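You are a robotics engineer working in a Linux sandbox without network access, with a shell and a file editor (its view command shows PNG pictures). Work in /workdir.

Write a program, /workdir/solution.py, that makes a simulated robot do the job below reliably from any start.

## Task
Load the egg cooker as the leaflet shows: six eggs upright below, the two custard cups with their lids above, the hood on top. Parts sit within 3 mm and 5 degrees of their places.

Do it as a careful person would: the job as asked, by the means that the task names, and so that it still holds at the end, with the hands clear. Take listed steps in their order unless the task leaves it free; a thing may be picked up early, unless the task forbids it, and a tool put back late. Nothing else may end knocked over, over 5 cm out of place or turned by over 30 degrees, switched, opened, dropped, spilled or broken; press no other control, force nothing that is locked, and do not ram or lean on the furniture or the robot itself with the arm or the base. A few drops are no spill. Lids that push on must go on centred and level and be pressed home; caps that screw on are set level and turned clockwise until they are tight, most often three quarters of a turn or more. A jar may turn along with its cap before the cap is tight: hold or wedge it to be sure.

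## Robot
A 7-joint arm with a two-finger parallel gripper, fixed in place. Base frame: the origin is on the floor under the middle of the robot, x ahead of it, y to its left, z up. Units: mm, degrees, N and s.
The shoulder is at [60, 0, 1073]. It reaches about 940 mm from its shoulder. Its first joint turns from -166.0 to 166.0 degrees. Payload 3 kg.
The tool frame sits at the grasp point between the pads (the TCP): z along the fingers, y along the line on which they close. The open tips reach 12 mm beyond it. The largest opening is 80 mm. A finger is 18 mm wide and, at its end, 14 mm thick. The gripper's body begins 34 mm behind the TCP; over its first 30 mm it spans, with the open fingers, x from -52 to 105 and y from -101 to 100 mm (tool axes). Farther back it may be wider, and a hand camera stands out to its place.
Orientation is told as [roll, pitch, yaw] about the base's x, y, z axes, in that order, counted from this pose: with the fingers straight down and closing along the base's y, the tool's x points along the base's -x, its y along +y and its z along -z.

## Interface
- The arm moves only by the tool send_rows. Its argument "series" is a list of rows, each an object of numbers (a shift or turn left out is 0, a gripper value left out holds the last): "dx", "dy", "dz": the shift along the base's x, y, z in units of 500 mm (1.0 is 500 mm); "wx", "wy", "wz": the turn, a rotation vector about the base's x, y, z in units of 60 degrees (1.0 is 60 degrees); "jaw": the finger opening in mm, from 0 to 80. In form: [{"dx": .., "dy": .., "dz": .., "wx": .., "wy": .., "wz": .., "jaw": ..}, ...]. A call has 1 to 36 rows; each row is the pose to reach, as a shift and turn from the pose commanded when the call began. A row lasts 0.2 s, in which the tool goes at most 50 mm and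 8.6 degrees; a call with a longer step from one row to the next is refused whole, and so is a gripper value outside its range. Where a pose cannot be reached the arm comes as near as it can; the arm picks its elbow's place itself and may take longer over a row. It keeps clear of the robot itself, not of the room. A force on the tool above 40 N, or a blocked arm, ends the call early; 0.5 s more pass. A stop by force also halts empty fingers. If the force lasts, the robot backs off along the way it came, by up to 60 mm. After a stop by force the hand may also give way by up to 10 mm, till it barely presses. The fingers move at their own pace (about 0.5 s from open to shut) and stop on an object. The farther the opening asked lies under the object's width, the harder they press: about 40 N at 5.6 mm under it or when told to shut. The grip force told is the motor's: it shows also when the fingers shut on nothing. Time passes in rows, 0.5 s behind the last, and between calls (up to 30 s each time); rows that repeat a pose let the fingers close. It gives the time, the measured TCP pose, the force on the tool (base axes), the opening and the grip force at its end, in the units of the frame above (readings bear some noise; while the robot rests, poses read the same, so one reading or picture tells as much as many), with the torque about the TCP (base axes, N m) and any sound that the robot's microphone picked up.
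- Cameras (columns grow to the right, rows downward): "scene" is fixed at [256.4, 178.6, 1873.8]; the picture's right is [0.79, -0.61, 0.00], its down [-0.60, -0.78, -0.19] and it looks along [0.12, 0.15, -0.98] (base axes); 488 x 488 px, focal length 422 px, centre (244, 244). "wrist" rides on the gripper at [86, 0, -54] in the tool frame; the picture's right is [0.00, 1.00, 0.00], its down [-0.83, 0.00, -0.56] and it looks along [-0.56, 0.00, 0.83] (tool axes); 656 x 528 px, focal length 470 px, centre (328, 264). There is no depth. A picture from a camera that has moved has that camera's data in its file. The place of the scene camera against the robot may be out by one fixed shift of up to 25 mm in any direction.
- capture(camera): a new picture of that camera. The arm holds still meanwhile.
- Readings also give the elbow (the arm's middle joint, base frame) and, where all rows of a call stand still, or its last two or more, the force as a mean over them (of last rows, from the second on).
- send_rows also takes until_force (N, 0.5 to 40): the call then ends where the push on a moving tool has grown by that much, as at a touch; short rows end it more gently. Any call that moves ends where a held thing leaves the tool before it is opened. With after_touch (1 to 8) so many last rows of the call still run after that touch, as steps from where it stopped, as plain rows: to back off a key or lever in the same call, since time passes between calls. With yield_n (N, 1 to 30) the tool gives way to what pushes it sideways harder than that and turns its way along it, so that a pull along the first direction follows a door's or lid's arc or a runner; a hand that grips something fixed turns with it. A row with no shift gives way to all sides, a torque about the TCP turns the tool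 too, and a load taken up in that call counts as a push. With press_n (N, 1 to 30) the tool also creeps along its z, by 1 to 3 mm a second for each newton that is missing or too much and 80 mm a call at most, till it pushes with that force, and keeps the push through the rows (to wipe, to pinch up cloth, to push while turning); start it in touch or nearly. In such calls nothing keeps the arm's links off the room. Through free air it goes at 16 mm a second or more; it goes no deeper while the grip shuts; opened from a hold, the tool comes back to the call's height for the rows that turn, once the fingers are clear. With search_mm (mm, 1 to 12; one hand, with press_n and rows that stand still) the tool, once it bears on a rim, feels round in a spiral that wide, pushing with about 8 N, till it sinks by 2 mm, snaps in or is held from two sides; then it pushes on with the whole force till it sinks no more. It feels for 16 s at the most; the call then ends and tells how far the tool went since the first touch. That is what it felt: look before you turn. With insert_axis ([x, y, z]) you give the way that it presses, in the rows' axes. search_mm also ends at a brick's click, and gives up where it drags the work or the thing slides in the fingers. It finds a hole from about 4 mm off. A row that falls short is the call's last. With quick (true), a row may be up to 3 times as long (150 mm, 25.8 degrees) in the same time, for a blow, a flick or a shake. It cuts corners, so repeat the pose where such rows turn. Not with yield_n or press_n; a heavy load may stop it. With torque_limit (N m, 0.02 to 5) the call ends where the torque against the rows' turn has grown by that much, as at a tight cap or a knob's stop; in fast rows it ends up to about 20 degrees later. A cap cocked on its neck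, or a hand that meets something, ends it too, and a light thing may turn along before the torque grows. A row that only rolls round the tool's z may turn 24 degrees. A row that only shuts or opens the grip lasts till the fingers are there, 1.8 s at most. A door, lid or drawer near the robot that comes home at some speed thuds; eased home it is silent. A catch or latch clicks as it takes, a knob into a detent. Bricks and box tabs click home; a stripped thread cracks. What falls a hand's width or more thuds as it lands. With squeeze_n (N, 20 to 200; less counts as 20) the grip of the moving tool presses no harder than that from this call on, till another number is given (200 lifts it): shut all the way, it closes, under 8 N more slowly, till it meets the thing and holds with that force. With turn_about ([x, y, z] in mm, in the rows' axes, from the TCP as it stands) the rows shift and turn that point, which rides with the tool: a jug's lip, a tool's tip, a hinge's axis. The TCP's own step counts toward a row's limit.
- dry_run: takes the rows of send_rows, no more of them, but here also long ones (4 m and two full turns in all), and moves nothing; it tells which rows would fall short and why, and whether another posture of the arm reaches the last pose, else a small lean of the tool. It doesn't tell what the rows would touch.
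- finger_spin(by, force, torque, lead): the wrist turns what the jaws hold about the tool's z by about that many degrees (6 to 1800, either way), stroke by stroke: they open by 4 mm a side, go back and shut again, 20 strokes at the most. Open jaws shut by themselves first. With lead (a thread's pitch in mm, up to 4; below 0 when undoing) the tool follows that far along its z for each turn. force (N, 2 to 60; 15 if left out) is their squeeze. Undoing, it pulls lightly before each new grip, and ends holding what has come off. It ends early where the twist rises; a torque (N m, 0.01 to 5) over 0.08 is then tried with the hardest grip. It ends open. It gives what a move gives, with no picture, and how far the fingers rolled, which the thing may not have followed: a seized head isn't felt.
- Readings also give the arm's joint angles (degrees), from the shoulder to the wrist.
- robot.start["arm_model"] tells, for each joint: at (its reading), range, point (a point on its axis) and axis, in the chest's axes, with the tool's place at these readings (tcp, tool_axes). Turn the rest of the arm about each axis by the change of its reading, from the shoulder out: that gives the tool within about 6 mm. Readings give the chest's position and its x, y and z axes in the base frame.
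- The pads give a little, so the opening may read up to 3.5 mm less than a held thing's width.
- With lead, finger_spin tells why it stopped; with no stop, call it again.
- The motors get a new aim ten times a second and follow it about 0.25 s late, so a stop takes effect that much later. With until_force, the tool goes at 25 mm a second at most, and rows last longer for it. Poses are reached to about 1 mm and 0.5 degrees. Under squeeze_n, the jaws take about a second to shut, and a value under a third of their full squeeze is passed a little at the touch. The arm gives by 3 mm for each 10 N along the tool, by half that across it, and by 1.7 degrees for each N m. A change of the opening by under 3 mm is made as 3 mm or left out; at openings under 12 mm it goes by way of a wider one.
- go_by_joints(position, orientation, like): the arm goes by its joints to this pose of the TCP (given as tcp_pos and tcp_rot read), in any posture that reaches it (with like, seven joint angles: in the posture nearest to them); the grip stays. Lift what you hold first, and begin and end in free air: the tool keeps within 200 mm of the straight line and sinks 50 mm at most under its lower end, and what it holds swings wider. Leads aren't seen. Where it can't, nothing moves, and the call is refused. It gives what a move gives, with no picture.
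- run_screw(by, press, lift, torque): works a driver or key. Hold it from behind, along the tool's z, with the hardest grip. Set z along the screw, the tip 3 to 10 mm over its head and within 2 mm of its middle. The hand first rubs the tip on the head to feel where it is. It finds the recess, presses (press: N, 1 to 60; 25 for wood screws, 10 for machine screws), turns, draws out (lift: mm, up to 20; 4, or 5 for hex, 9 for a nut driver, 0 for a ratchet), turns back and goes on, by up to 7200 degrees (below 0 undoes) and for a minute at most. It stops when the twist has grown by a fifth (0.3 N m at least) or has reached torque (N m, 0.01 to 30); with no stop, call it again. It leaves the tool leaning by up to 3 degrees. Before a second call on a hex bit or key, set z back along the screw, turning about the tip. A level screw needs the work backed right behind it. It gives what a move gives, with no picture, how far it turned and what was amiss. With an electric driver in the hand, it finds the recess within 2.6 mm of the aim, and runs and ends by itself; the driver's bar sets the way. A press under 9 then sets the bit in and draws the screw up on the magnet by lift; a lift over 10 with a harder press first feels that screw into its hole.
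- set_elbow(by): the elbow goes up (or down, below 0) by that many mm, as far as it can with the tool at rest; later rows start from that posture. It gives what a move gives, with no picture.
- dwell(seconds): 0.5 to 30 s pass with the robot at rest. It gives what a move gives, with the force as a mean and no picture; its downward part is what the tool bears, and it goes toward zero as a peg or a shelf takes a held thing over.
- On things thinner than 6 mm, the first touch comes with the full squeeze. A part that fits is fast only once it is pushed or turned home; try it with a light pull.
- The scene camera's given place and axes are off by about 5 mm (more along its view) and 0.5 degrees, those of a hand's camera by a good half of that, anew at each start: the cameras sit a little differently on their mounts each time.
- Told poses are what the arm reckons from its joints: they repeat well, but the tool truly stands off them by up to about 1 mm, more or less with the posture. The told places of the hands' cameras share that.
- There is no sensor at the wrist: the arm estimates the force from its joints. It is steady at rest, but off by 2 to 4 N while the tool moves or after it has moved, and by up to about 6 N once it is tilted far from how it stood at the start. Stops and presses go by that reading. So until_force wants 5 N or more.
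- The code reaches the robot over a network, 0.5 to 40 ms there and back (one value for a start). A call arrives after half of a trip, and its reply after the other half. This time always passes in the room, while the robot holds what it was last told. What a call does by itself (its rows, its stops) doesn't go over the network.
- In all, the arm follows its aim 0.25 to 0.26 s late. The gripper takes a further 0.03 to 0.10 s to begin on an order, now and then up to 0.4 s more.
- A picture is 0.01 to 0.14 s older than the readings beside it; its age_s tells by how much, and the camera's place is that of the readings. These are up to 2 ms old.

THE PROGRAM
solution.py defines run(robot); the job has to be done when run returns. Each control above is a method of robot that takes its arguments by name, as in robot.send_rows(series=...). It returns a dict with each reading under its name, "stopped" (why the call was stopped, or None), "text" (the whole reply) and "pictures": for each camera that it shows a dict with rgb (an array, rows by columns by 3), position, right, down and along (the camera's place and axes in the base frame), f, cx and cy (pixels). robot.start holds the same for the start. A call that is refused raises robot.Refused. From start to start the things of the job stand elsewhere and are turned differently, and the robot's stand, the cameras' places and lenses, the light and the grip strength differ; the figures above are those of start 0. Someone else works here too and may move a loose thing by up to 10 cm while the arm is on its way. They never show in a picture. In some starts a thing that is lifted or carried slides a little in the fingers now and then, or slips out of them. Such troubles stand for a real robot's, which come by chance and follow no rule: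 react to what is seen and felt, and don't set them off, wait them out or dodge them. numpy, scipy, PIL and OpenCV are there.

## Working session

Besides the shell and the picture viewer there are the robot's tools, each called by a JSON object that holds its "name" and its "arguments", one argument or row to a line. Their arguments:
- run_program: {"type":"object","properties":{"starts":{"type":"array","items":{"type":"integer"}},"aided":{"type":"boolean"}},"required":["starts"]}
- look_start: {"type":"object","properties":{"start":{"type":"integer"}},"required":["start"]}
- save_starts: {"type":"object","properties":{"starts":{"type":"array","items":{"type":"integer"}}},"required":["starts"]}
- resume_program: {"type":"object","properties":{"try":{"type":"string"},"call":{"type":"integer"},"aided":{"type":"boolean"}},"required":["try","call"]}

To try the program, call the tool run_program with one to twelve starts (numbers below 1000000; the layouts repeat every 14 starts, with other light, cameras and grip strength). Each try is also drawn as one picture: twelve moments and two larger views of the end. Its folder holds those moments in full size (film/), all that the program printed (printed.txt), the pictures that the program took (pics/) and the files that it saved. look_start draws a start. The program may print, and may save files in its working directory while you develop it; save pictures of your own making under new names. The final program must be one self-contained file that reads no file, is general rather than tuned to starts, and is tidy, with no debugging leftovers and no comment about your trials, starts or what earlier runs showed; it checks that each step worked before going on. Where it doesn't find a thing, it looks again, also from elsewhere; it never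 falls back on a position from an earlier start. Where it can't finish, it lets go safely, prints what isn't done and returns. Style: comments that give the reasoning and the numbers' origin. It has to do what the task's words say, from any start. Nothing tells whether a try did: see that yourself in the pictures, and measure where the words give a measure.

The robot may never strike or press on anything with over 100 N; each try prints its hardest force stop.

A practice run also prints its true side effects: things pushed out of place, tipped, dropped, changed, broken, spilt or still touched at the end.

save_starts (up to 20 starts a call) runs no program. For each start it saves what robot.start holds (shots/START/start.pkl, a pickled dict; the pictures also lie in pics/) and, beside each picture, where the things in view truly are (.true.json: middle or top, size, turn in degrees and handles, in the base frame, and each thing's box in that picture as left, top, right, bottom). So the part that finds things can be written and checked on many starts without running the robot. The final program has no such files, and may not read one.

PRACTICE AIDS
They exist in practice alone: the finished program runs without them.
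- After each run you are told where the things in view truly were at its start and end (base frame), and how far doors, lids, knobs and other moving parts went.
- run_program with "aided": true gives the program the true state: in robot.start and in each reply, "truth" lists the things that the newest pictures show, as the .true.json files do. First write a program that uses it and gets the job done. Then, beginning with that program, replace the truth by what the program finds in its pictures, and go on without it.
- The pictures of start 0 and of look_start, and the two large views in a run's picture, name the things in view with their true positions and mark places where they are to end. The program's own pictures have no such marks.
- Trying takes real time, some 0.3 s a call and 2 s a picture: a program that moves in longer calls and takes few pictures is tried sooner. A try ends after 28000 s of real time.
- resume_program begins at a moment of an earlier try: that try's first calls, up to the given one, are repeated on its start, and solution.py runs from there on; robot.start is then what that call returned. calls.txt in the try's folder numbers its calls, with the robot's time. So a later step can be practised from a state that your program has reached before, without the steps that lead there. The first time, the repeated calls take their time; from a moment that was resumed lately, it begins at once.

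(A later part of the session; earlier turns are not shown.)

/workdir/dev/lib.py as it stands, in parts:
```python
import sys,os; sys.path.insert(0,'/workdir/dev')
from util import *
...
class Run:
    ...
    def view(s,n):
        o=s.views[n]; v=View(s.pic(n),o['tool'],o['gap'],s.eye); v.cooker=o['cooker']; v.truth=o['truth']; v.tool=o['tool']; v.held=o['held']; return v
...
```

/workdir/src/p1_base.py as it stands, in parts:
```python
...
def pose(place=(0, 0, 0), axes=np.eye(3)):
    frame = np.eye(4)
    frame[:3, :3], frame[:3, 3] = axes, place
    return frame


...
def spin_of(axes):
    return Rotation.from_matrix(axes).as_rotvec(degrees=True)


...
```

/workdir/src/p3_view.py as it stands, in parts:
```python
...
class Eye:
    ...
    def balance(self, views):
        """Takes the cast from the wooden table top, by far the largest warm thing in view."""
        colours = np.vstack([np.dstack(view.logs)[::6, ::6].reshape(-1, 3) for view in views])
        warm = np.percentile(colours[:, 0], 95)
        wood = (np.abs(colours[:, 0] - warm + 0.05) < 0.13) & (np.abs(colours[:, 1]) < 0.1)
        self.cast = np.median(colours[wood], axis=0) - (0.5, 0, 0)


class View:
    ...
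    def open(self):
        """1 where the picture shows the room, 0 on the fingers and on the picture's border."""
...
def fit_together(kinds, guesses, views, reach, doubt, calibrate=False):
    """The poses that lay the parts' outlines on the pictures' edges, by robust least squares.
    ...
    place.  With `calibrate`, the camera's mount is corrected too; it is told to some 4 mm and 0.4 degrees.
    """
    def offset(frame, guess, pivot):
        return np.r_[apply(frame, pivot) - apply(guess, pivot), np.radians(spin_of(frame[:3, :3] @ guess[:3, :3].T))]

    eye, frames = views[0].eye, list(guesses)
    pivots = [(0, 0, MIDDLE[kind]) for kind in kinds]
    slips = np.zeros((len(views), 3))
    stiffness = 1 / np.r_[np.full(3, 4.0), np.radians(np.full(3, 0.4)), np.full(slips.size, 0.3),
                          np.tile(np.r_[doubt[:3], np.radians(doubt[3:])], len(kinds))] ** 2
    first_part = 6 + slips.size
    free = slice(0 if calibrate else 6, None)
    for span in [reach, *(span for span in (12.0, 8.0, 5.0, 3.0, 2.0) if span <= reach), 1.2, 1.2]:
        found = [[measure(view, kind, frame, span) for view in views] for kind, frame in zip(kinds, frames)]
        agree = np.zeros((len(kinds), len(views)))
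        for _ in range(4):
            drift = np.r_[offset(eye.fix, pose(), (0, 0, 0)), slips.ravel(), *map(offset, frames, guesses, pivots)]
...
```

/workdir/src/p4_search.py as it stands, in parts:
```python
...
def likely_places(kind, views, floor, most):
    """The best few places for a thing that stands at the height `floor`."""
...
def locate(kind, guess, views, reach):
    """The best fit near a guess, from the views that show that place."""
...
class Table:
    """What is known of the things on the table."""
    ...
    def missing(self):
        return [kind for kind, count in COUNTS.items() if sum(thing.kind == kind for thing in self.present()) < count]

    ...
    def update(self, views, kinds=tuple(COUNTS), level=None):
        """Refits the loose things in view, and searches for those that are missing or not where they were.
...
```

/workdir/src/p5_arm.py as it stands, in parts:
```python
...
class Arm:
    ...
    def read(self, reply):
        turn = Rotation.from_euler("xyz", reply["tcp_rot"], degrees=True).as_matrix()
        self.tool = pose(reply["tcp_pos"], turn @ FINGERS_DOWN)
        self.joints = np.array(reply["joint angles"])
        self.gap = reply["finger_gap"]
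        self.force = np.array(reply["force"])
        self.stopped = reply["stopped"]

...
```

{"name": "run_program", "arguments": {
  "starts": [2,3,12,145,146,148],
  "aided": true
}}

```text
start 2: the program ran to its end; ended at 1754 s after 1621 calls; force stops 0; side effects: none; picture: runs/015_start2/film.png
truly, at the start (base frame, mm): egg rack middle [98.0, 515.0, 769.0], turned -45.0 degrees; egg middle [477.0, 84.0, 782.0], turned -45.0 degrees; egg middle [632.0, 301.0, 776.0], turned -136.0 degrees; egg middle [521.0, 40.0, 782.0], turned -45.0 degrees; egg middle [418.0, 111.0, 776.0], turned 140.0 degrees; egg middle [607.0, -123.0, 762.0], turned 80.0 degrees; egg middle [656.0, -60.0, 762.0], turned -121.0 degrees; steam collar middle [200.0, 726.0, 777.0], turned 154.0 degrees; cup shelf middle [310.0, 281.0, 766.0], turned -45.0 degrees; custard cup middle [350.0, 544.0, 768.0], turned 121.0 degrees; cup lid middle [200.0, 407.0, 761.0], turned -4.0 degrees; custard cup middle [547.0, 292.0, 768.0], turned -45.0 degrees; cup lid middle [494.0, 221.0, 761.0], turned 105.0 degrees; steam hood middle [713.0, 158.0, 793.0], turned 121.0 degrees; black work board middle [380.0, 352.0, 752.0], turned -45.0 degrees; egg cooker middle [420.0, 392.0, 778.0], turned -45.0 degrees
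truly, at the end (base frame, mm): egg rack middle [98.0, 515.0, 769.0], turned -45.0 degrees; egg middle [477.0, 84.0, 782.0], turned -45.0 degrees; egg middle [632.0, 301.0, 776.0], turned -136.0 degrees; egg middle [521.0, 40.0, 782.0], turned -45.0 degrees; egg middle [418.0, 111.0, 776.0], turned 140.0 degrees; egg middle [607.0, -123.0, 762.0], turned 80.0 degrees; egg middle [656.0, -60.0, 762.0], turned -121.0 degrees; steam collar middle [200.0, 726.0, 777.0], turned 154.0 degrees; cup shelf middle [310.0, 281.0, 766.0], turned -45.0 degrees; custard cup middle [350.0, 544.0, 768.0], turned 121.0 degrees; cup lid middle [200.0, 407.0, 761.0], turned -4.0 degrees; custard cup middle [547.0, 292.0, 768.0], turned -45.0 degrees; cup lid middle [494.0, 221.0, 761.0], turned 105.0 degrees; steam hood middle [713.0, 158.0, 793.0], turned 121.0 degrees
the shelf was not found
the shelf was not found
the shelf was not found
the shelf was not found
the shelf was not found
the shelf was not found
the shelf was not found
the shelf was not found
the shelf was not found
the shelf was not found
the shelf was not found
the shelf was not found
the shelf was not found
the shelf was not found
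the shelf was not found
the shelf was not found
the shelf was not found
the shelf was not found
the shelf was not found
the shelf was not found
the shelf was not found
the shelf was not found
the rack was not found
the shelf was not found
the shelf was not found
the shelf was not found
the shelf was not found
the shelf was not found
the shelf was not found
the shelf was not found
not loaded: rack, egg, collar, shelf, cup, lid, hood

start 3: the program ran to its end; ended at 950 s after 417 calls; force stops 0; side effects: none; picture: runs/015_start3/film.png
truly, at the start (base frame, mm): egg rack middle [168.0, 646.0, 769.0], turned 131.0 degrees; egg middle [750.0, -40.0, 762.0], turned 84.0 degrees; egg middle [663.0, 199.0, 782.0], turned -45.0 degrees; egg middle [663.0, 111.0, 782.0], turned -45.0 degrees; egg middle [500.0, 207.0, 776.0], turned -147.0 degrees; egg middle [706.0, 67.0, 782.0], turned -45.0 degrees; egg middle [853.0, 61.0, 761.0], turned -168.0 degrees; steam collar middle [351.0, 747.0, 779.0], turned -54.0 degrees; cup shelf middle [451.0, 352.0, 766.0], turned -45.0 degrees; custard cup middle [462.0, 589.0, 768.0], turned -45.0 degrees; cup lid middle [255.0, 444.0, 760.0], turned -92.0 degrees; custard cup middle [688.0, 363.0, 768.0], turned -45.0 degrees; cup lid middle [609.0, 260.0, 761.0], turned 20.0 degrees; steam hood middle [869.0, 243.0, 793.0], turned 68.0 degrees; black work board middle [522.0, 423.0, 752.0], turned -45.0 degrees; egg cooker middle [561.0, 462.0, 778.0], turned -45.0 degrees
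truly, at the end (base frame, mm): egg rack middle [564.0, 466.0, 815.0], turned 135.0 degrees; egg middle [498.0, 488.0, 814.0], turned -99.0 degrees; egg middle [542.0, 444.0, 813.0], turned -120.0 degrees; egg middle [585.0, 400.0, 815.0], turned -133.0 degrees; steam collar middle [564.0, 466.0, 831.0], turned -45.0 degrees; cup shelf middle [564.0, 466.0, 869.0], turned -45.0 degrees; custard cup middle [526.0, 503.0, 875.0], turned 77.0 degrees; cup lid middle [525.0, 503.0, 902.0], turned -31.0 degrees; custard cup middle [599.0, 428.0, 875.0], turned -77.0 degrees; cup lid middle [599.0, 428.0, 902.0], turned 18.0 degrees; steam hood middle [563.0, 466.0, 900.0], turned 135.0 degrees
the cooker is loaded

start 12: the program ran to its end; ended at 1015 s after 446 calls; force stops 0; side effects: none; picture: runs/015_start12/film.png
truly, at the start (base frame, mm): egg rack middle [133.0, 621.0, 769.0], turned -45.0 degrees; egg middle [513.0, 190.0, 781.0], turned -45.0 degrees; egg middle [699.0, 39.0, 761.0], turned 4.0 degrees; egg middle [683.0, 355.0, 776.0], turned 157.0 degrees; egg middle [600.0, 190.0, 781.0], turned -45.0 degrees; egg middle [728.0, 79.0, 762.0], turned 49.0 degrees; egg middle [644.0, 146.0, 781.0], turned -45.0 degrees; steam collar middle [256.0, 802.0, 779.0], turned -165.0 degrees; cup shelf middle [345.0, 387.0, 766.0], turned -45.0 degrees; custard cup middle [332.0, 596.0, 768.0], turned -110.0 degrees; cup lid middle [262.0, 548.0, 761.0], turned 45.0 degrees; custard cup middle [619.0, 429.0, 768.0], turned 103.0 degrees; cup lid middle [486.0, 290.0, 761.0], turned 149.0 degrees; steam hood middle [757.0, 215.0, 793.0], turned 124.0 degrees
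truly, at the end (base frame, mm): egg rack middle [459.0, 501.0, 815.0], turned -45.0 degrees; egg middle [437.0, 479.0, 813.0], turned -60.0 degrees; egg middle [481.0, 435.0, 814.0], turned 4.0 degrees; steam collar middle [458.0, 501.0, 831.0], turned 135.0 degrees; cup shelf middle [459.0, 501.0, 869.0], turned -45.0 degrees; custard cup middle [495.0, 464.0, 875.0], turned 24.0 degrees; cup lid middle [421.0, 537.0, 902.0], turned 26.0 degrees; custard cup middle [422.0, 538.0, 875.0], turned 72.0 degrees; cup lid middle [495.0, 463.0, 902.0], turned -168.0 degrees; steam hood middle [459.0, 501.0, 900.0], turned 135.0 degrees; egg cooker middle [455.0, 498.0, 778.0], turned -45.0 degrees; black work board middle [416.0, 458.0, 752.0], turned -45.0 degrees
the arm was stopped: stopped in row 7: the held thing left the tool; the commanded pose is now the measured one
the arm was stopped: stopped in row 6: the held thing left the tool; the commanded pose is now the measured one
the cooker is loaded

start 145: the program ran to its end; ended at 714 s after 321 calls; force stops 0; side effects: none; picture: runs/015_start145/film.png
truly, at the start (base frame, mm): egg rack middle [239.0, 585.0, 769.0], turned -45.0 degrees; egg middle [619.0, 155.0, 781.0], turned -45.0 degrees; egg middle [663.0, 199.0, 781.0], turned -45.0 degrees; egg middle [663.0, 111.0, 781.0], turned -45.0 degrees; egg middle [706.0, 155.0, 781.0], turned -45.0 degrees; egg middle [706.0, 67.0, 781.0], turned -45.0 degrees; egg middle [661.0, 312.0, 776.0], turned 36.0 degrees; steam collar middle [367.0, 743.0, 779.0], turned -112.0 degrees; cup shelf middle [451.0, 352.0, 766.0], turned -45.0 degrees; custard cup middle [424.0, 581.0, 768.0], turned -154.0 degrees; cup lid middle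 [321.0, 450.0, 761.0], turned -3.0 degrees; custard cup middle [855.0, 146.0, 768.0], turned -42.0 degrees; cup lid middle [559.0, 239.0, 761.0], turned 57.0 degrees; steam hood middle [829.0, 291.0, 793.0], turned 47.0 degrees
truly, at the end (base frame, mm): egg rack middle [565.0, 466.0, 815.0], turned -45.0 degrees; steam collar middle [565.0, 466.0, 831.0], turned -45.0 degrees; cup shelf middle [564.0, 465.0, 869.0], turned -45.0 degrees; custard cup middle [527.0, 502.0, 875.0], turned -47.0 degrees; cup lid middle [526.0, 501.0, 902.0], turned 11.0 degrees; custard cup middle [600.0, 428.0, 875.0], turned -27.0 degrees; cup lid middle [599.0, 428.0, 902.0], turned 75.0 degrees; steam hood middle [564.0, 465.0, 900.0], turned 135.0 degrees
the arm fell short of its aim
the cooker is loaded

start 146: the program ran to its end; ended at 1826 s after 1621 calls; force stops 0; side effects: none; picture: runs/015_start146/film.png
truly, at the start (base frame, mm): egg rack middle [168.0, 515.0, 769.0], turned -45.0 degrees; egg middle [548.0, 84.0, 781.0], turned -45.0 degrees; egg middle [479.0, 110.0, 776.0], turned 178.0 degrees; egg middle [592.0, 40.0, 781.0], turned -45.0 degrees; egg middle [636.0, 84.0, 781.0], turned -45.0 degrees; egg middle [636.0, -4.0, 781.0], turned -45.0 degrees; egg middle [721.0, -57.0, 762.0], turned -166.0 degrees; steam collar middle [289.0, 635.0, 779.0], turned -45.0 degrees; cup shelf middle [380.0, 281.0, 766.0], turned -45.0 degrees; custard cup middle [391.0, 518.0, 768.0], turned -45.0 degrees; cup lid middle [264.0, 400.0, 761.0], turned -27.0 degrees; custard cup middle [619.0, 274.0, 768.0], turned 129.0 degrees; cup lid middle [552.0, 210.0, 761.0], turned -51.0 degrees; steam hood middle [798.0, 193.0, 793.0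], turned 9.0 degrees; egg cooker middle [491.0, 392.0, 778.0], turned -45.0 degrees; black work board middle [451.0, 352.0, 752.0], turned -45.0 degrees
truly, at the end (base frame, mm): egg rack middle [168.0, 515.0, 769.0], turned -45.0 degrees; egg middle [548.0, 84.0, 781.0], turned -45.0 degrees; egg middle [479.0, 110.0, 776.0], turned 178.0 degrees; egg middle [592.0, 40.0, 781.0], turned -45.0 degrees; egg middle [636.0, 84.0, 781.0], turned -45.0 degrees; egg middle [636.0, -4.0, 781.0], turned -45.0 degrees; egg middle [721.0, -57.0, 762.0], turned -166.0 degrees; steam collar middle [289.0, 635.0, 779.0], turned -45.0 degrees; cup shelf middle [380.0, 281.0, 766.0], turned -45.0 degrees; custard cup middle [391.0, 518.0, 768.0], turned -45.0 degrees; cup lid middle [264.0, 400.0, 761.0], turned -27.0 degrees; custard cup middle [619.0, 274.0, 768.0], turned 129.0 degrees; cup lid middle [552.0, 210.0, 761.0], turned -51.0 degrees; steam hood middle [798.0, 193.0, 793.0], turned 9.0 degrees
the shelf was not found
the shelf was not found
the shelf was not found
the shelf was not found
the shelf was not found
the shelf was not found
the shelf was not found
the shelf was not found
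the shelf was not found
the shelf was not found
the shelf was not found
the shelf was not found
the shelf was not found
the shelf was not found
the shelf was not found
the shelf was not found
the shelf was not found
the rack was not found
the shelf was not found
the shelf was not found
the shelf was not found
the shelf was not found
the shelf was not found
the shelf was not found
the shelf was not found
the shelf was not found
the shelf was not found
the shelf was not found
the shelf was not found
the shelf was not found
not loaded: rack, egg, collar, shelf, cup, lid, hood

start 148: the program ran to its end; ended at 947 s after 422 calls; force stops 0; side effects: none; picture: runs/015_start148/film.png
truly, at the start (base frame, mm): egg rack middle [133.0, 621.0, 769.0], turned -45.0 degrees; egg middle [513.0, 190.0, 782.0], turned -45.0 degrees; egg middle [650.0, 4.0, 762.0], turned 36.0 degrees; egg middle [556.0, 146.0, 782.0], turned -45.0 degrees; egg middle [724.0, 96.0, 762.0], turned -139.0 degrees; egg middle [600.0, 103.0, 782.0], turned -45.0 degrees; egg middle [529.0, 304.0, 776.0], turned -162.0 degrees; steam collar middle [219.0, 813.0, 779.0], turned 116.0 degrees; cup shelf middle [345.0, 387.0, 766.0], turned -45.0 degrees; custard cup middle [368.0, 638.0, 768.0], turned 102.0 degrees; cup lid middle [286.0, 540.0, 761.0], turned 45.0 degrees; custard cup middle [582.0, 398.0, 768.0], turned -45.0 degrees; cup lid middle [474.0, 251.0, 761.0], turned 28.0 degrees; steam hood middle [763.0, 325.0, 793.0], turned -88.0 degrees; black work board middle [416.0, 458.0, 752.0], turned -45.0 degrees; egg cooker middle [455.0, 498.0, 778.0], turned -45.0 degrees
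truly, at the end (base frame, mm): egg rack middle [458.0, 501.0, 815.0], turned -45.0 degrees; egg middle [392.0, 523.0, 815.0], turned 74.0 degrees; egg middle [436.0, 566.0, 815.0], turned 135.0 degrees; egg middle [436.0, 479.0, 814.0], turned -53.0 degrees; egg middle [480.0, 435.0, 814.0], turned -160.0 degrees; steam collar middle [458.0, 500.0, 831.0], turned 135.0 degrees; cup shelf middle [458.0, 500.0, 869.0], turned -45.0 degrees; custard cup middle [494.0, 462.0, 875.0], turned -139.0 degrees; cup lid middle [494.0, 462.0, 902.0], turned 86.0 degrees; custard cup middle [421.0, 537.0, 875.0], turned -87.0 degrees; cup lid middle [421.0, 537.0, 902.0], turned 28.0 degrees; steam hood middle [458.0, 500.0, 900.0], turned -45.0 degrees; egg cooker middle [455.0, 498.0, 778.0], turned -45.0 degrees; black work board middle [416.0, 458.0, 752.0], turned -45.0 degrees
the cooker is loaded
```

```bash
cd /workdir; cut -c1-215 runs/015_start12/notes.txt; cat runs/015_start145/notes.txt | grep -v -e study -e pick -e drop | cut -c1-215
```

```text
[33|p16] bearings fix [0.8 0.2 0.8] floor 749.3 missing []
[37|p18] study rack [133.7 620.6 752.6] tilt 0 true-est [-0.7  0.4 -0.6] tilt 0/0.2 dyaw 0.0
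[42|p19]  pick sc 0.95/178 0.92/210 0.96/142 stance [134.9   0.1 -20.1] gap 5.9/6.0 q3 8
[46|p19]  drop off-seat [-0.2  0.9 -0.6] stance [135.2  -0.2 -20.1] force [-0.3 -0.9  2. ] gap 5.9
[53|p21]  check rack True off [ 0.5  0.5 -1.1] 0.2 true-est [-1.3  0.1 -0.2] tilt 0/0.2 dyaw -0.2 | free 0.61 seated 0.56 true-est [-1.1  0.5 -1.3] tilt 0/0.0 dyaw -0.3
[57|p23] study egg [601.1 190.  780.8] tilt 1 true-est [-1.1  0.  -0.4] tilt 0/0.9
[63|p24]  pick sc 0.95/96 0.98/96 0.96/96 stance [171.2  -0.9  10.6] gap 41.8/42.7 q3 -12
[68|p24]  drop off-seat [-0.8  0.  -0.3] stance [60.3 -0.1 10.1] force [-1.1 -0.1  0.4] gap 41.8
[75|p26]  check egg True off [ 0.3  1.1 -0.9] 0.5 true-est [-0.2  0.4 -1.2] tilt 0/0.5 | free 0.80  
[79|p28] study egg [513.3 190.  780.9] tilt 0 true-est [-0.2  0.  -0.5] tilt 0/0.5
[84|p29]  pick sc 0.95/96 0.99/96 0.95/96 stance [ 75.6   0.2 -10.3] gap 42.0/42.7 q3 2
[88|p29]  drop off-seat [ 0.1 -0.6 -1.1] stance [ 60.1  -0.1 -10.3] force [-2.  -0.3  4.2] gap 42.0
[94|p31]  check egg True off [ 0.6  0.  -1.7] 0.5 true-est [-0.9 -0.5 -0.3] tilt 0/0.5 | free 0.95  
[98|p33] study egg [644.9 146.3 781.1] tilt 1 true-est [-0.9 -0.3 -0.7] tilt 0/1.0
[98|p33]  plan egg [] choice 1 of 4 0s
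[103|p34]  pick sc 0.95/96 0.99/96 0.95/96 stance [ 39.2  -0.1 -10.6] gap 42.0/42.7 q3 -7
[107|p34]  drop off-seat [ 0.3 -0.3 -0.5] stance [ 90.1  -0.  -10.1] force [-1.2  1.7  0.4] gap 41.8
[113|p36]  check egg True off [ 0.5 -0.4 -1. ] 0.5 true-est [-0.8  0.6 -1.1] tilt 0/0.6 | free 0.94  
[117|p38] study egg [683.7 354.7 776.2] tilt 179 true-est [-0.7  0.3  1.4] tilt 0/179.3
[117|p38]  plan egg [] choice 1 of 3 1s
[122|p39]  pick sc 0.87/96 0.98/96 0.94/96 stance [101.7   0.2  10.3] gap 42.0/42.7 q3 -7
[126|p39]  drop off-seat [-0.1 -0.9 -1. ] stance [105.   -0.1  40.3] force [-1.9  0.   0.1] gap 42.0
[137|p43] study egg [699.3  40.5 762.1] tilt 99 true-est [-0.6  0.  -0.8] tilt 98/99.2
[142|p44]  pick sc 0.71/96 0.90/96 0.82/96 stance [-92.8  -0.4  39.9] gap 42.0/43.9 q3 -27
[147|p44]  drop off-seat [ 0.1 -0.5 -0.1] stance [ 34.7  12.2 -13.9] force [-1.7 -0.3  0.1] gap 42.0
[158|p48] study egg [728.   80.2 762.4] tilt 90 true-est [-1.1  0.  -0.4] tilt 88/89.7
[158|p48]  plan egg [] choice 2 of 3 2s
[163|p49]  pick sc 0.88/96 0.62/96 0.84/96 stance [-92.4   0.5  19.4] gap 48.9/50.6 q3 -25
[169|p49]  drop off-seat [0.3 0.5 0.6] stance [90.2 -0.1 19.9] force [-1.6 -0.5  0.1] gap 48.9
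[180|p53] study egg [556.9 149.  781.3] tilt 31 true-est [-0.7  0.2 -0.6] tilt 30/30.9
[180|p53]  plan egg [] choice 1 of 5 1s
[186|p54]  pick sc 0.95/96 0.98/96 0.87/96 stance [106.2  -0.1  10. ] gap 42.0/42.7 q3 -13
[191|p54]  drop off-seat [ 0.   0.2 -0.8] stance [  0.2  -0.2 -21. ] force [-1.3  0.5  1.2] gap 41.8
[197|p56]  check egg True off [ 0.8  0.2 -0.7] 1.2 true-est [ 0.   0.7 -1.3] tilt 1/1.2 | free 0.95  
[197|p56]  UNLOADED egg [483.7 434.1 814.8] 10.4 true-est [-2.9  0.7 -2.3] tilt 0/10.4
[201|p58]  check egg True off [ 0.6  0.  -0.7] 0.0 true-est [-0.9  0.2 -1.4] tilt 0/0.1 | free 0.98  
[201|p58] study egg [481.9 434.8 813.8] tilt 0 true-est [-0.9  0.2 -1.4] tilt 0/0.1
[205|p60] study egg [648.1 148.6 780.5] tilt 39 true-est [-0.8 -0.3 -0.8] tilt 38/38.7
[205|p60]  plan egg [] choice 1 of 5 1s
[210|p61]  pick sc 0.93/96 0.97/96 0.96/96 stance [45.3  0.   0.5] gap 41.2/42.7 q3 -15
[215|p61]  drop off-seat [ 1.3 -0.3 -0.1] stance [-179.6    0.1  -38.9] force [ 0.4 -0.7 -0.2] gap 41.2
[222|p63]  check egg True off [ 0.8 -0.3 -0.5] 1.8 true-est [-0.8  0.5 -1.7] tilt 1/1.8 | free 0.93  
[226|p65] study egg [513.9 190.7 781.8] tilt 90 true-est [-0.8  0.1 -0.8] tilt 90/89.6
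[232|p66]  pick sc 0.92/96 0.98/96 0.97/96 stance [134.4  -0.2  30.5] gap 41.2/42.7 q3 -15
[237|p66]  drop off-seat [0.5 0.6 0.9] stance [ 44.7   0.2 -24.7] force [-0.4  1.2 -0.9] gap 41.2
[247|p70] study egg [647.  148.3 780.4] tilt 32 true-est [-0.6  0.1 -0.8] tilt 31/31.7
[247|p70]  plan egg [] choice 1 of 5 1s
[254|p71]  pick sc 0.94/96 0.96/96 0.99/96 stance [-163.4   11.6    0.4] gap 40.9/42.9 q3 -1
[259|p71]  drop off-seat [ 0.6  0.4 -0.2] stance [87.4 -4.6 27.4] force [-0.5 -0.7  0.6] gap 40.9
[265|p73]  check egg True off [ 1.   0.1 -0.3] 0.5 true-est [-0.9 -0.3 -1.7] tilt 0/0.5 | free 0.92  
[269|p75] study collar [256.9 801.5 799.4] tilt 0 true-est [-0.9  0.5 -1.9] tilt 0/0.1 dyaw -0.2
[275|p76]  pick sc 0.56/229 0.62/217 0.46/93 stance [-164.7    0.     0. ] gap 9.0/9.0 q3 18
[277|p76]   STOP: stopped in row 7: the held thing left the tool; the commande [247.0, 727.6, 920.5] [-0.3, 0.7, -1.0] gap 0.0
[277|p76] TROUBLE in put the arm was stopped: stopped in row 7: the held thing left the tool; the commanded pose is now the measured one
[285|p78] SEARCH collar missing []
[289|p80] study collar [240.5 734.9 799.4] tilt 0 true-est [-0.5  1.  -1.9] tilt 0/0.1 dyaw 0.4
[295|p81]  pick sc 0.48/229 0.46/217 0.38/93 stance [-161.4   -0.2    0. ] gap 9.0/9.0 q3 15
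[299|p81]  drop off-seat [ 0.  -0.3  0.8] stance [134.8  -0.2   0.2] force [-0.9  0.5 -1.3] gap 9.0
[306|p83]  check collar True off [-0.2 -0.7  0.2] 0.5 true-est [-0.4  1.3 -2. ] tilt 0/0.5 dyaw 0.0 | free 0.49 seated 0.46 true-est [-0.8  0.6 -1.8] tilt 0/0.0 dyaw 0.0
[310|p85] study shelf [345.7 387.4 752.8] tilt 0 true-est [-0.7  0.6 -0.8] tilt 0/0.2 dyaw -0.0
[315|p86]  pick sc 0.93/137 0.93/188 0.95/140 stance [45.1 -0.1 -0.4] gap 27.7/28.0 q3 6
[319|p86]  drop off-seat [ 0.4  0.4 -1.6] stance [45.3  0.  -0.2] force [-0.3 -0.1  3. ] gap 27.7
[325|p88]  check shelf True off [ 0.6  0.2 -1.6] 0.3 true-est [-0.4  0.3 -0.7] tilt 0/0.1 dyaw -0.3 | free 0.82 seated 0.66 true-est [ 0.   1.  -2.3] tilt 0/0.0 dyaw -0.2
[329|p90] study cup [619.5 429.2 784.8] tilt 0 true-est [-0.5 -0.  -0.8] tilt 0/0.5
[335|p91]  pick sc 0.85/72 0.52/72 0.79/72 stance [136.8   0.1  -9.4] gap 55.9/56.0 q3 12
[339|p91]  drop off-seat [ 0.2  0.3 -0.9] stance [105.3   0.1  -9.7] force [0.  0.6 0.4] gap 55.9
[345|p93]  check cup True off [ 0.   0.9 -1.5] 0.2 true-est [-0.   0.5 -0.7] tilt 0/0.2 | free 0.61 seated 0.56 true-est [ 0.3  1.1 -2.1] tilt 0/0.0
[349|p95] study cup [332.2 596.1 785.4] tilt 1 true-est [-0.   0.1 -1.4] tilt 0/0.8
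[354|p96]  pick sc 0.75/72 0.85/72 0.87/72 stance [-28.8  -0.1 -20. ] gap 55.9/56.0 q3 -14
[359|p96]  drop off-seat [-0.1  0.5 -1.3] stance [105.1  -0.  -20. ] force [-0.7  0.4 -0.4] gap 55.9
[365|p98]  check cup True off [-0.4 -0.  -0.9] 0.6 true-est [-0.4  0.9 -1.4] tilt 0/0.6 | free 0.64 seated 0.61 true-est [-0.3  1.  -2.2] tilt 0/0.0
[369|p100] study lid [263.3 548.4 755.9] tilt 0 true-est [-1.2 -0.4 -0.9] tilt 0/0.0
[374|p101]  pick sc 0.91/72 0.95/72 0.92/72 stance [123.9  -0.3   0.4] gap 14.7/16.0 q3 18
[378|p101]  drop off-seat [-0.   0.5 -1.3] stance [105.3  -0.3   0.2] force [-0.2  0.1 -0.3] gap 14.7
[384|p103]  check lid True off [-0.2  0.1 -0.7] 0.8 true-est [-0.6 -0.1 -1.4] tilt 0/0.8 | free 0.74 seated 0.63 true-est [-0.3  0.4 -2. ] tilt 0/0.0
[388|p105] study lid [487.4 290.  755.7] tilt 0 true-est [-0.3  0.  -0.7] tilt 0/0.2
[393|p106]  pick sc 0.95/72 0.93/72 0.97/72 stance [61.9 -0.4  0.4] gap 14.7/16.0 q3 7
[397|p106]  drop off-seat [ 0.   1.5 -0.9] stance [105.2   0.1  -0.1] force [0.  0.  3.3] gap 14.7
[403|p108]  check lid True off [ 0.6  0.  -0.5] 1.0 true-est [-0.9 -0.1 -1.7] tilt 0/1.0 | free 0.76 seated 0.60 true-est [-0.5  0.4 -2.1] tilt 0/0.0
[407|p110] study hood [757.2 214.7 818.4] tilt 0 true-est [-0.3  0.4 -0.9] tilt 0/0.3 dyaw -0.1
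[413|p111]  pick sc 0.78/114 0.80/114 0.65/106 stance [124.2  -0.2   0.2] gap 13.9/14.0 q3 13
[415|p111]   STOP: stopped in row 6: the held thing left the tool; the commande [756.9, 214.4, 953.5] [-0.5, -0.2, -3.1] gap 0.0
[415|p111] TROUBLE in put the arm was stopped: stopped in row 6: the held thing left the tool; the commanded pose is now the measured one
[423|p113] SEARCH hood missing []
[427|p115] study hood [752.3 213.9 818.4] tilt 0 true-est [-0.4  0.1 -0.9] tilt 0/0.2 dyaw -0.0
[433|p116]  pick sc 0.77/114 0.77/114 0.70/106 stance [126.1  -0.2  -0. ] gap 13.9/14.0 q3 12
[437|p116]  drop off-seat [ 0.4  0.4 -3. ] stance [135.4   0.    0. ] force [-1.5 -0.4  0.4] gap 13.9
[444|p118]  check hood True off [ 0.2  0.5 -2.2] 0.2 true-est [-0.2  0.6 -0.5] tilt 0/0.3 dyaw -0.3 | free 0.76 seated 0.47 true-est [ 0.7  1.2 -2.7] tilt 0/0.0 dyaw -0.0
[446|p118] cpu 49 undone [] clock [1012.6]
[34|p16] bearings fix [-0.3  2.9 -6.2] floor 749.1 missing []
[53|p21]  check rack True off [ 0.7  0.8 -1.5] 0.1 true-est [-0.1 -0.3  0.5] tilt 0/0.1 dyaw -0.1 | free 0.62 seated 0.52 true-est [ 0.5  0.3 -1. ] tilt 0/0.0 dyaw -0.1
[72|p26]  check egg True off [ 0.3  0.5 -0.7] 1.2 true-est [ 0.  -0.3 -0.1] tilt 0/1.2 | free 0.92  
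[91|p31]  check egg True off [ 0.   0.  -1.3] 0.2 true-est [-0.4 -0.6 -0.5] tilt 0/0.2 | free 0.79  
[95|p33]  plan egg [] choice 1 of 4 0s
[110|p36]  check egg True off [-0.1  0.2 -0.7] 0.0 true-est [ 0.6 -0.1 -1.1] tilt 0/0.1 | free 0.92  
[114|p38]  plan egg [] choice 1 of 4 0s
[132|p41]  check egg True off [-0.   0.2 -0.2] 0.5 true-est [ 0.3  0.3 -1.6] tilt 0/0.4 | free 0.93  
[132|p41]  UNLOADED egg [587.4 400.8 813.7] 8.8 true-est [-0.4 -0.5 -1.3] tilt 0/8.8
[136|p43]  plan egg [] choice 1 of 4 0s
[151|p46]  check egg True off [ 0.3  0.8 -0.6] 1.6 true-est [ 0.1 -0.2 -1.2] tilt 1/1.6 | free 0.91  
[155|p48]  plan egg [] choice 1 of 4 0s
[170|p51]  check egg True off [ 0.4  0.8 -1. ] 2.7 true-est [ 0.2 -0.8 -0.7] tilt 2/2.7 | free 0.91  
[170|p51]  UNLOADED egg [543.2 533.2 813.9] 8.5 true-est [ 0.  -1.2 -1.5] tilt 1/8.5
[174|p53]  check egg True off [ 0.1  0.6 -0.8] 0.3 true-est [ 0.3 -0.5 -1. ] tilt 0/0.3 | free 0.96  
[178|p55]  check egg True off [ 0.5  0.9 -0.9] 1.4 true-est [-0.  -0.4 -0.9] tilt 1/1.4 | free 0.92  
[199|p60]  check collar True off [ 0.5  0.9 -1.7] 0.7 true-est [-0.1 -0.6  0.1] tilt 0/0.6 dyaw -0.1 | free 0.42 seated 0.36 true-est [ 0.6  0.5 -1.6] tilt 0/0.0 dyaw 0.0
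[218|p65]  check shelf True off [-0.   0.3 -1.5] 0.1 true-est [-0.4 -0.8 -0.6] tilt 0/0.1 dyaw -0.1 | free 0.68 seated 0.57 true-est [ 0.2 -0.1 -2. ] tilt 0/0.0 dyaw -0.1
[238|p70]  check cup True off [-0.5 -0.  -1. ] 0.7 true-est [-0.1 -0.2 -1. ] tilt 0/0.7 | free 0.62 seated 0.53 true-est [ 0.3  0.1 -1.9] tilt 0/0.0
[258|p75]  check cup True off [-0.   0.1 -1.1] 0.6 true-est [ 0.3  0.  -1. ] tilt 0/0.7 | free 0.59 seated 0.51 true-est [ 0.6  0.5 -1.9] tilt 0/0.0
[277|p80]  check lid True off [-0.6  0.1 -0.7] 1.3 true-est [-0.3 -0.2 -1.2] tilt 0/1.3 | free 0.74 seated 0.55 true-est [ 0.3  0.5 -1.8] tilt 0/0.1
[296|p85]  check lid True off [-0.  -0.2 -0.5] 1.1 true-est [-0.5 -0.4 -1.5] tilt 0/1.1 | free 0.74 seated 0.57 true-est [-0.   0.1 -1.9] tilt 0/0.0
[316|p90]  check hood False off [-0.1  0.5 -2.7] 0.1 true-est [ 0.4 -0.6  0.2] tilt 0/0.1 dyaw -0.2 | free 0.76 seated 0.43 
[320|p92]  check hood True off [-0.   0.3 -2.5] 0.2 true-est [ 0.2 -0.3 -0. ] tilt 0/0.2 dyaw -0.2 | free 0.69 seated 0.50 true-est [ 0.7  0.2 -2.5] tilt 0/0.0 dyaw -0.3
[321|p92] cpu 40 undone [] clock [714.0]
```

View /workdir/runs/015_start12/film.png

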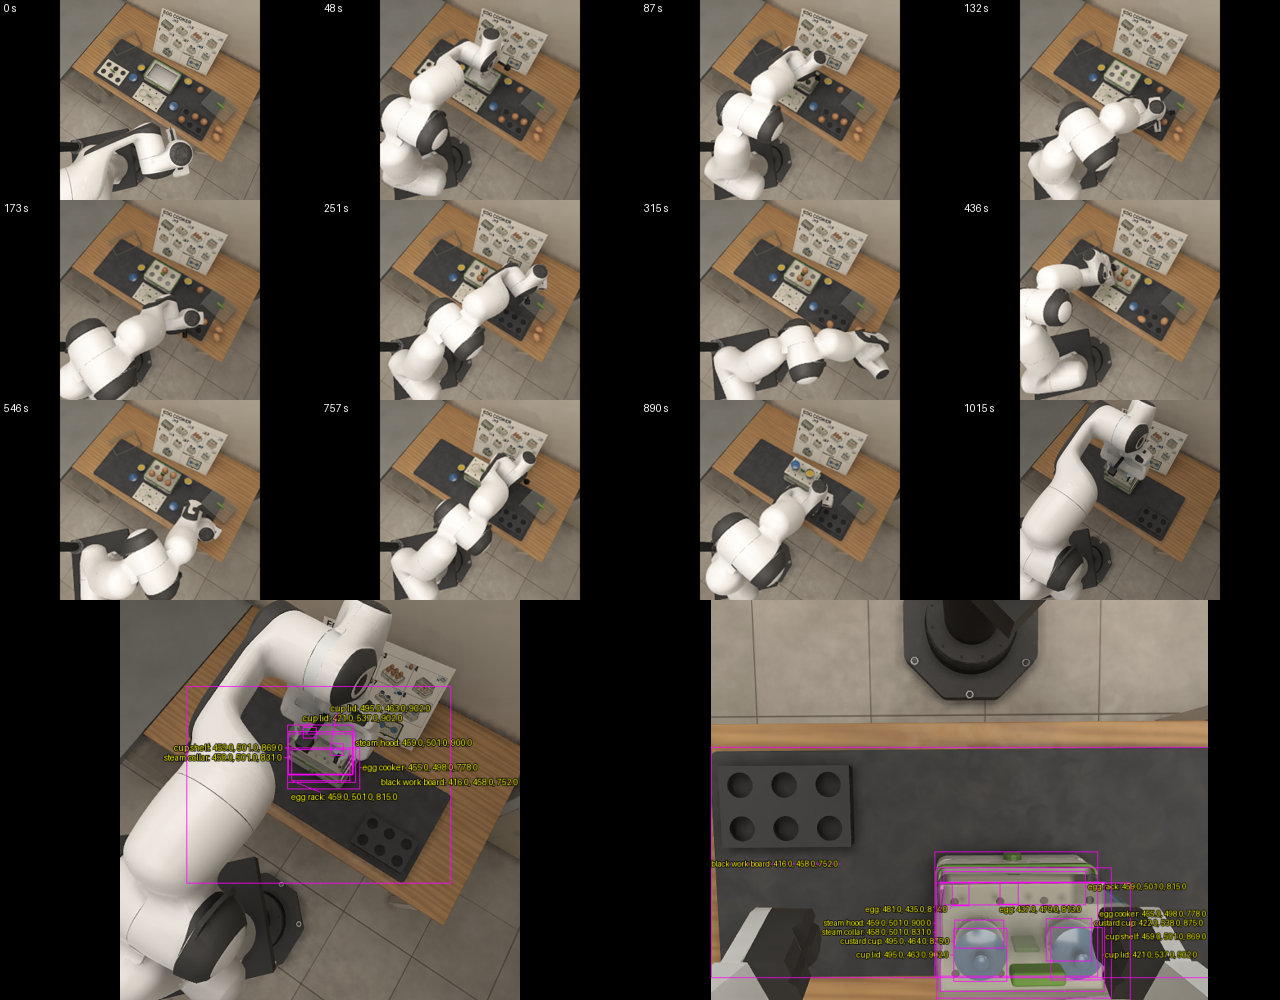

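```bash
cd /workdir && cat > /tmp/t.py <<'EOF'
import sys; sys.path.insert(0,'/workdir/dev')
from lib import *
src=open('/workdir/src/p3_view.py').read().replace('np.full(slips.size, 0.3)','np.full(slips.size, SLIP)')
exec(src)
for name in ('015_start2','015_start146','015_start3','015_start12','015_start145','015_start148'):
    R=Run(name); R.eye.fix=pose(); V=[R.view(n) for n in range(1,12)]
    for v in V: v.cooker=None
    R.eye.balance(V)
    for SLIP in (0.3,1.5,3.0):
        out=[]
        for kind in ("cooker","leaflet","rack","shelf"):
            r=[locate(kind,g,V,10.) for g in likely_places(kind,V,748.,3)]
            out.append(kind+' '+' '.join('%.2f'%x.score for x in r))
        print(name,SLIP,' | '.join(out),flush=True)
EOF
python /tmp/t.py
```

```text
015_start2 0.3 cooker 0.57 0.29 0.26 | leaflet 0.56 0.15 0.12 | rack 0.65 0.29 0.34 | shelf 0.56 0.30 0.21
015_start2 1.5 cooker 0.57 0.29 0.26 | leaflet 0.56 0.15 0.12 | rack 0.65 0.29 0.34 | shelf 0.56 0.30 0.21
015_start2 3.0 cooker 0.57 0.29 0.26 | leaflet 0.56 0.15 0.12 | rack 0.65 0.29 0.34 | shelf 0.56 0.30 0.21
015_start146 0.3 cooker 0.51 0.26 | leaflet 0.56 0.14 0.16 | rack 0.71 0.26 0.19 | shelf 0.48 0.31 0.18
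015_start146 1.5 cooker 0.51 0.26 | leaflet 0.56 0.14 0.16 | rack 0.71 0.26 0.19 | shelf 0.48 0.31 0.18
015_start146 3.0 cooker 0.51 0.26 | leaflet 0.56 0.14 0.16 | rack 0.71 0.26 0.19 | shelf 0.48 0.31 0.18
015_start3 0.3 cooker 0.92 0.38 0.43 | leaflet 0.65 0.17 0.14 | rack 0.84 0.20 0.44 | shelf 0.75 0.30 0.20
015_start3 1.5 cooker 0.92 0.38 0.43 | leaflet 0.65 0.17 0.14 | rack 0.84 0.20 0.44 | shelf 0.75 0.30 0.20
015_start3 3.0 cooker 0.92 0.38 0.43 | leaflet 0.65 0.17 0.14 | rack 0.84 0.20 0.44 | shelf 0.75 0.30 0.20
015_start12 0.3 cooker 0.89 0.48 0.46 | leaflet 0.70 0.15 0.16 | rack 0.90 0.41 0.44 | shelf 0.86 0.41 0.29
015_start12 1.5 cooker 0.89 0.48 0.46 | leaflet 0.70 0.15 0.16 | rack 0.90 0.41 0.44 | shelf 0.86 0.41 0.29
015_start12 3.0 cooker 0.89 0.48 0.46 | leaflet 0.70 0.15 0.16 | rack 0.90 0.41 0.44 | shelf 0.86 0.41 0.29
015_start145 0.3 cooker 0.84 0.36 0.35 | leaflet 0.77 0.19 0.14 | rack 0.73 0.28 0.32 | shelf 0.71 0.31 0.09
015_start145 1.5 cooker 0.84 0.36 0.35 | leaflet 0.77 0.19 0.14 | rack 0.73 0.28 0.32 | shelf 0.71 0.31 0.09
015_start145 3.0 cooker 0.84 0.36 0.35 | leaflet 0.77 0.19 0.14 | rack 0.73 0.28 0.32 | shelf 0.71 0.31 0.09
015_start148 0.3 cooker 0.84 0.46 0.38 | leaflet 0.64 0.15 0.16 | rack 0.84 0.29 0.40 | shelf 0.80 0.36 0.35
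015_start148 1.5 cooker 0.84 0.46 0.38 | leaflet 0.64 0.15 0.16 | rack 0.84 0.29 0.40 | shelf 0.80 0.36 0.35
015_start148 3.0 cooker 0.84 0.46 0.38 | leaflet 0.64 0.15 0.16 | rack 0.84 0.29 0.40 | shelf 0.80 0.36 0.35
```

```bash
cd /workdir && sed -i 's/^exec(src)/import lib; exec(src,lib.__dict__); View=lib.View/; s/        out=\[\]/        out=[]; lib.SLIP=SLIP/' /tmp/t.py && python /tmp/t.py
```

```text
015_start2 0.3 cooker 0.57 0.29 0.26 | leaflet 0.56 0.15 0.12 | rack 0.65 0.29 0.34 | shelf 0.56 0.30 0.21
015_start2 1.5 cooker 0.65 0.32 0.33 | leaflet 0.59 0.14 0.11 | rack 0.76 0.35 0.36 | shelf 0.69 0.37 0.30
015_start2 3.0 cooker 0.65 0.30 0.32 | leaflet 0.58 0.14 0.11 | rack 0.76 0.35 0.37 | shelf 0.68 0.37 0.29
015_start146 0.3 cooker 0.51 0.26 | leaflet 0.56 0.14 0.16 | rack 0.71 0.26 0.19 | shelf 0.48 0.31 0.18
015_start146 1.5 cooker 0.75 0.35 | leaflet 0.66 0.14 0.20 | rack 0.71 0.33 0.22 | shelf 0.60 0.42 0.22
015_start146 3.0 cooker 0.76 0.35 | leaflet 0.53 0.15 0.21 | rack 0.70 0.33 0.23 | shelf 0.61 0.43 0.20
015_start3 0.3 cooker 0.92 0.38 0.43 | leaflet 0.65 0.17 0.14 | rack 0.84 0.20 0.44 | shelf 0.75 0.30 0.20
015_start3 1.5 cooker 0.91 0.43 0.48 | leaflet 0.76 0.15 0.14 | rack 0.90 0.20 0.47 | shelf 0.85 0.44 0.32
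015_start3 3.0 cooker 0.93 0.45 0.48 | leaflet 0.76 0.17 0.16 | rack 0.90 0.24 0.47 | shelf 0.84 0.45 0.32
015_start12 0.3 cooker 0.89 0.48 0.46 | leaflet 0.70 0.15 0.16 | rack 0.90 0.41 0.44 | shelf 0.86 0.41 0.29
015_start12 1.5 cooker 0.90 0.47 0.50 | leaflet 0.81 0.17 0.16 | rack 0.92 0.43 0.46 | shelf 0.90 0.48 0.35
015_start12 3.0 cooker 0.89 0.47 0.50 | leaflet 0.81 0.18 0.16 | rack 0.93 0.43 0.47 | shelf 0.90 0.47 0.34
015_start145 0.3 cooker 0.84 0.36 0.35 | leaflet 0.77 0.19 0.14 | rack 0.73 0.28 0.32 | shelf 0.71 0.31 0.09
015_start145 1.5 cooker 0.96 0.41 0.38 | leaflet 0.79 0.15 0.16 | rack 0.81 0.36 0.39 | shelf 0.81 0.42 0.17
015_start145 3.0 cooker 0.96 0.39 0.35 | leaflet 0.80 0.15 0.16 | rack 0.81 0.37 0.39 | shelf 0.81 0.46 0.13
015_start148 0.3 cooker 0.84 0.46 0.38 | leaflet 0.64 0.15 0.16 | rack 0.84 0.29 0.40 | shelf 0.80 0.36 0.35
015_start148 1.5 cooker 0.89 0.48 0.43 | leaflet 0.80 0.16 0.16 | rack 0.87 0.38 0.43 | shelf 0.82 0.40 0.36
015_start148 3.0 cooker 0.88 0.50 0.43 | leaflet 0.82 0.16 0.15 | rack 0.86 0.39 0.42 | shelf 0.80 0.37 0.36
```

```bash
cd /workdir && cat > /tmp/t.py <<'EOF'
import sys,time; sys.path.insert(0,'/workdir/dev')
from lib import *
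for name in ('015_start2','015_start146','015_start3','015_start12','015_start145','015_start148'):
    R=Run(name); fix=R.eye.fix; R.eye.fix=pose(); V=[R.view(n) for n in range(1,12)]
    for v in V: v.cooker=None
    R.eye.balance(V); K=("cooker","rack","shelf"); t0=time.time()
    G=[max((locate(k,g,V,10.) for g in likely_places(k,V,748.,3)),key=lambda r:r.score).pose for k in K]
    r=fit_together(K,G,V,8.,(10,10,10,1,1,10),True)
    print(name,['%.2f'%x.score for x in r],R.eye.fix[:3,3],spin_of(R.eye.fix[:3,:3]),'|',fix[:3,3],spin_of(fix[:3,:3]),'z',[round(x.pose[2,3],1) for x in r])
    T=Table(); s=T.update(V); print('   ',T.missing(),' '.join('%s %.2f'%(t.kind[:3],x.score) for t,x in s.items()),'%.0fs'%(time.time()-t0),flush=True)
EOF
python /tmp/t.py
```

```text
015_start2 ['0.75', '0.77', '0.82'] [2.82 1.34 2.41] [ 0.14 -0.05  0.2 ] | [0. 0. 0.] [0. 0. 0.] z [np.float64(751.9), np.float64(752.8), np.float64(753.3)]
    ['cup'] coo 0.76 lea 0.58 rac 0.83 she 0.82 hoo 0.73 tra 0.49 cup 0.50 lid 0.59 lid 0.60 egg 0.84 egg 0.93 egg 0.95 egg 0.79 egg 0.60 egg 0.48 col 0.47 24s
015_start146 ['0.89', '0.92', '0.89'] [-0.13 -2.05 -7.96] [-0.34  0.27  0.33] | [0. 0. 0.] [0. 0. 0.] z [np.float64(750.2), np.float64(749.8), np.float64(750.2)]
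    [] coo 0.88 lea 0.80 rac 0.92 she 0.90 hoo 0.77 tra 0.29 cup 0.73 cup 0.68 lid 0.82 lid 0.81 egg 0.95 egg 0.94 egg 0.93 egg 0.93 egg 0.85 egg 0.58 col 0.40 19s
015_start3 ['0.92', '0.94', '0.92'] [ 0.6   0.18 -4.26] [-0.13  0.15  0.15] | [-0.17  0.13 -4.05] [-0.16  0.16  0.21] z [np.float64(749.6), np.float64(748.9), np.float64(749.4)]
    [] coo 0.94 lea 0.78 rac 0.95 she 0.92 hoo 0.81 tra 0.48 cup 0.84 cup 0.86 lid 0.90 lid 0.95 egg 0.98 egg 0.96 egg 0.84 egg 0.96 egg 0.56 egg 0.62 col 0.62 20s
015_start12 ['0.88', '0.92', '0.91'] [ 0.35 -0.24 -0.79] [0.15 0.1  0.06] | [0.77 0.25 0.81] [0.16 0.1  0.03] z [np.float64(751.2), np.float64(750.1), np.float64(750.9)]
    [] coo 0.89 lea 0.80 rac 0.92 she 0.91 hoo 0.76 tra 0.47 cup 0.78 cup 0.75 lid 0.81 lid 0.85 egg 0.97 egg 0.96 egg 0.97 egg 0.97 egg 0.61 egg 0.60 col 0.58 21s
015_start145 ['0.94', '0.85', '0.85'] [ 0.88  1.49 -7.39] [-0.1   0.09 -0.15] | [-0.28  2.89 -6.15] [-0.1   0.13 -0.1 ] z [np.float64(750.8), np.float64(750.4), np.float64(751.1)]
    [] coo 0.95 lea 0.80 rac 0.85 she 0.84 hoo 0.65 tra 0.15 cup 0.63 cup 0.76 lid 0.91 lid 0.84 egg 0.98 egg 0.99 egg 0.92 egg 0.95 egg 0.93 egg 0.95 col 0.48 22s
015_start148 ['0.91', '0.88', '0.87'] [3.14 2.04 0.56] [-0.1   0.02 -0.27] | [2.08 2.88 2.21] [-0.13  0.07 -0.22] z [np.float64(751.5), np.float64(751.1), np.float64(752.0)]
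    [] coo 0.91 lea 0.72 rac 0.88 she 0.87 hoo 0.71 tra 0.48 cup 0.78 cup 0.79 lid 0.87 lid 0.87 egg 0.97 egg 0.97 egg 0.97 egg 0.92 egg 0.57 egg 0.53 col 0.59 22s
```

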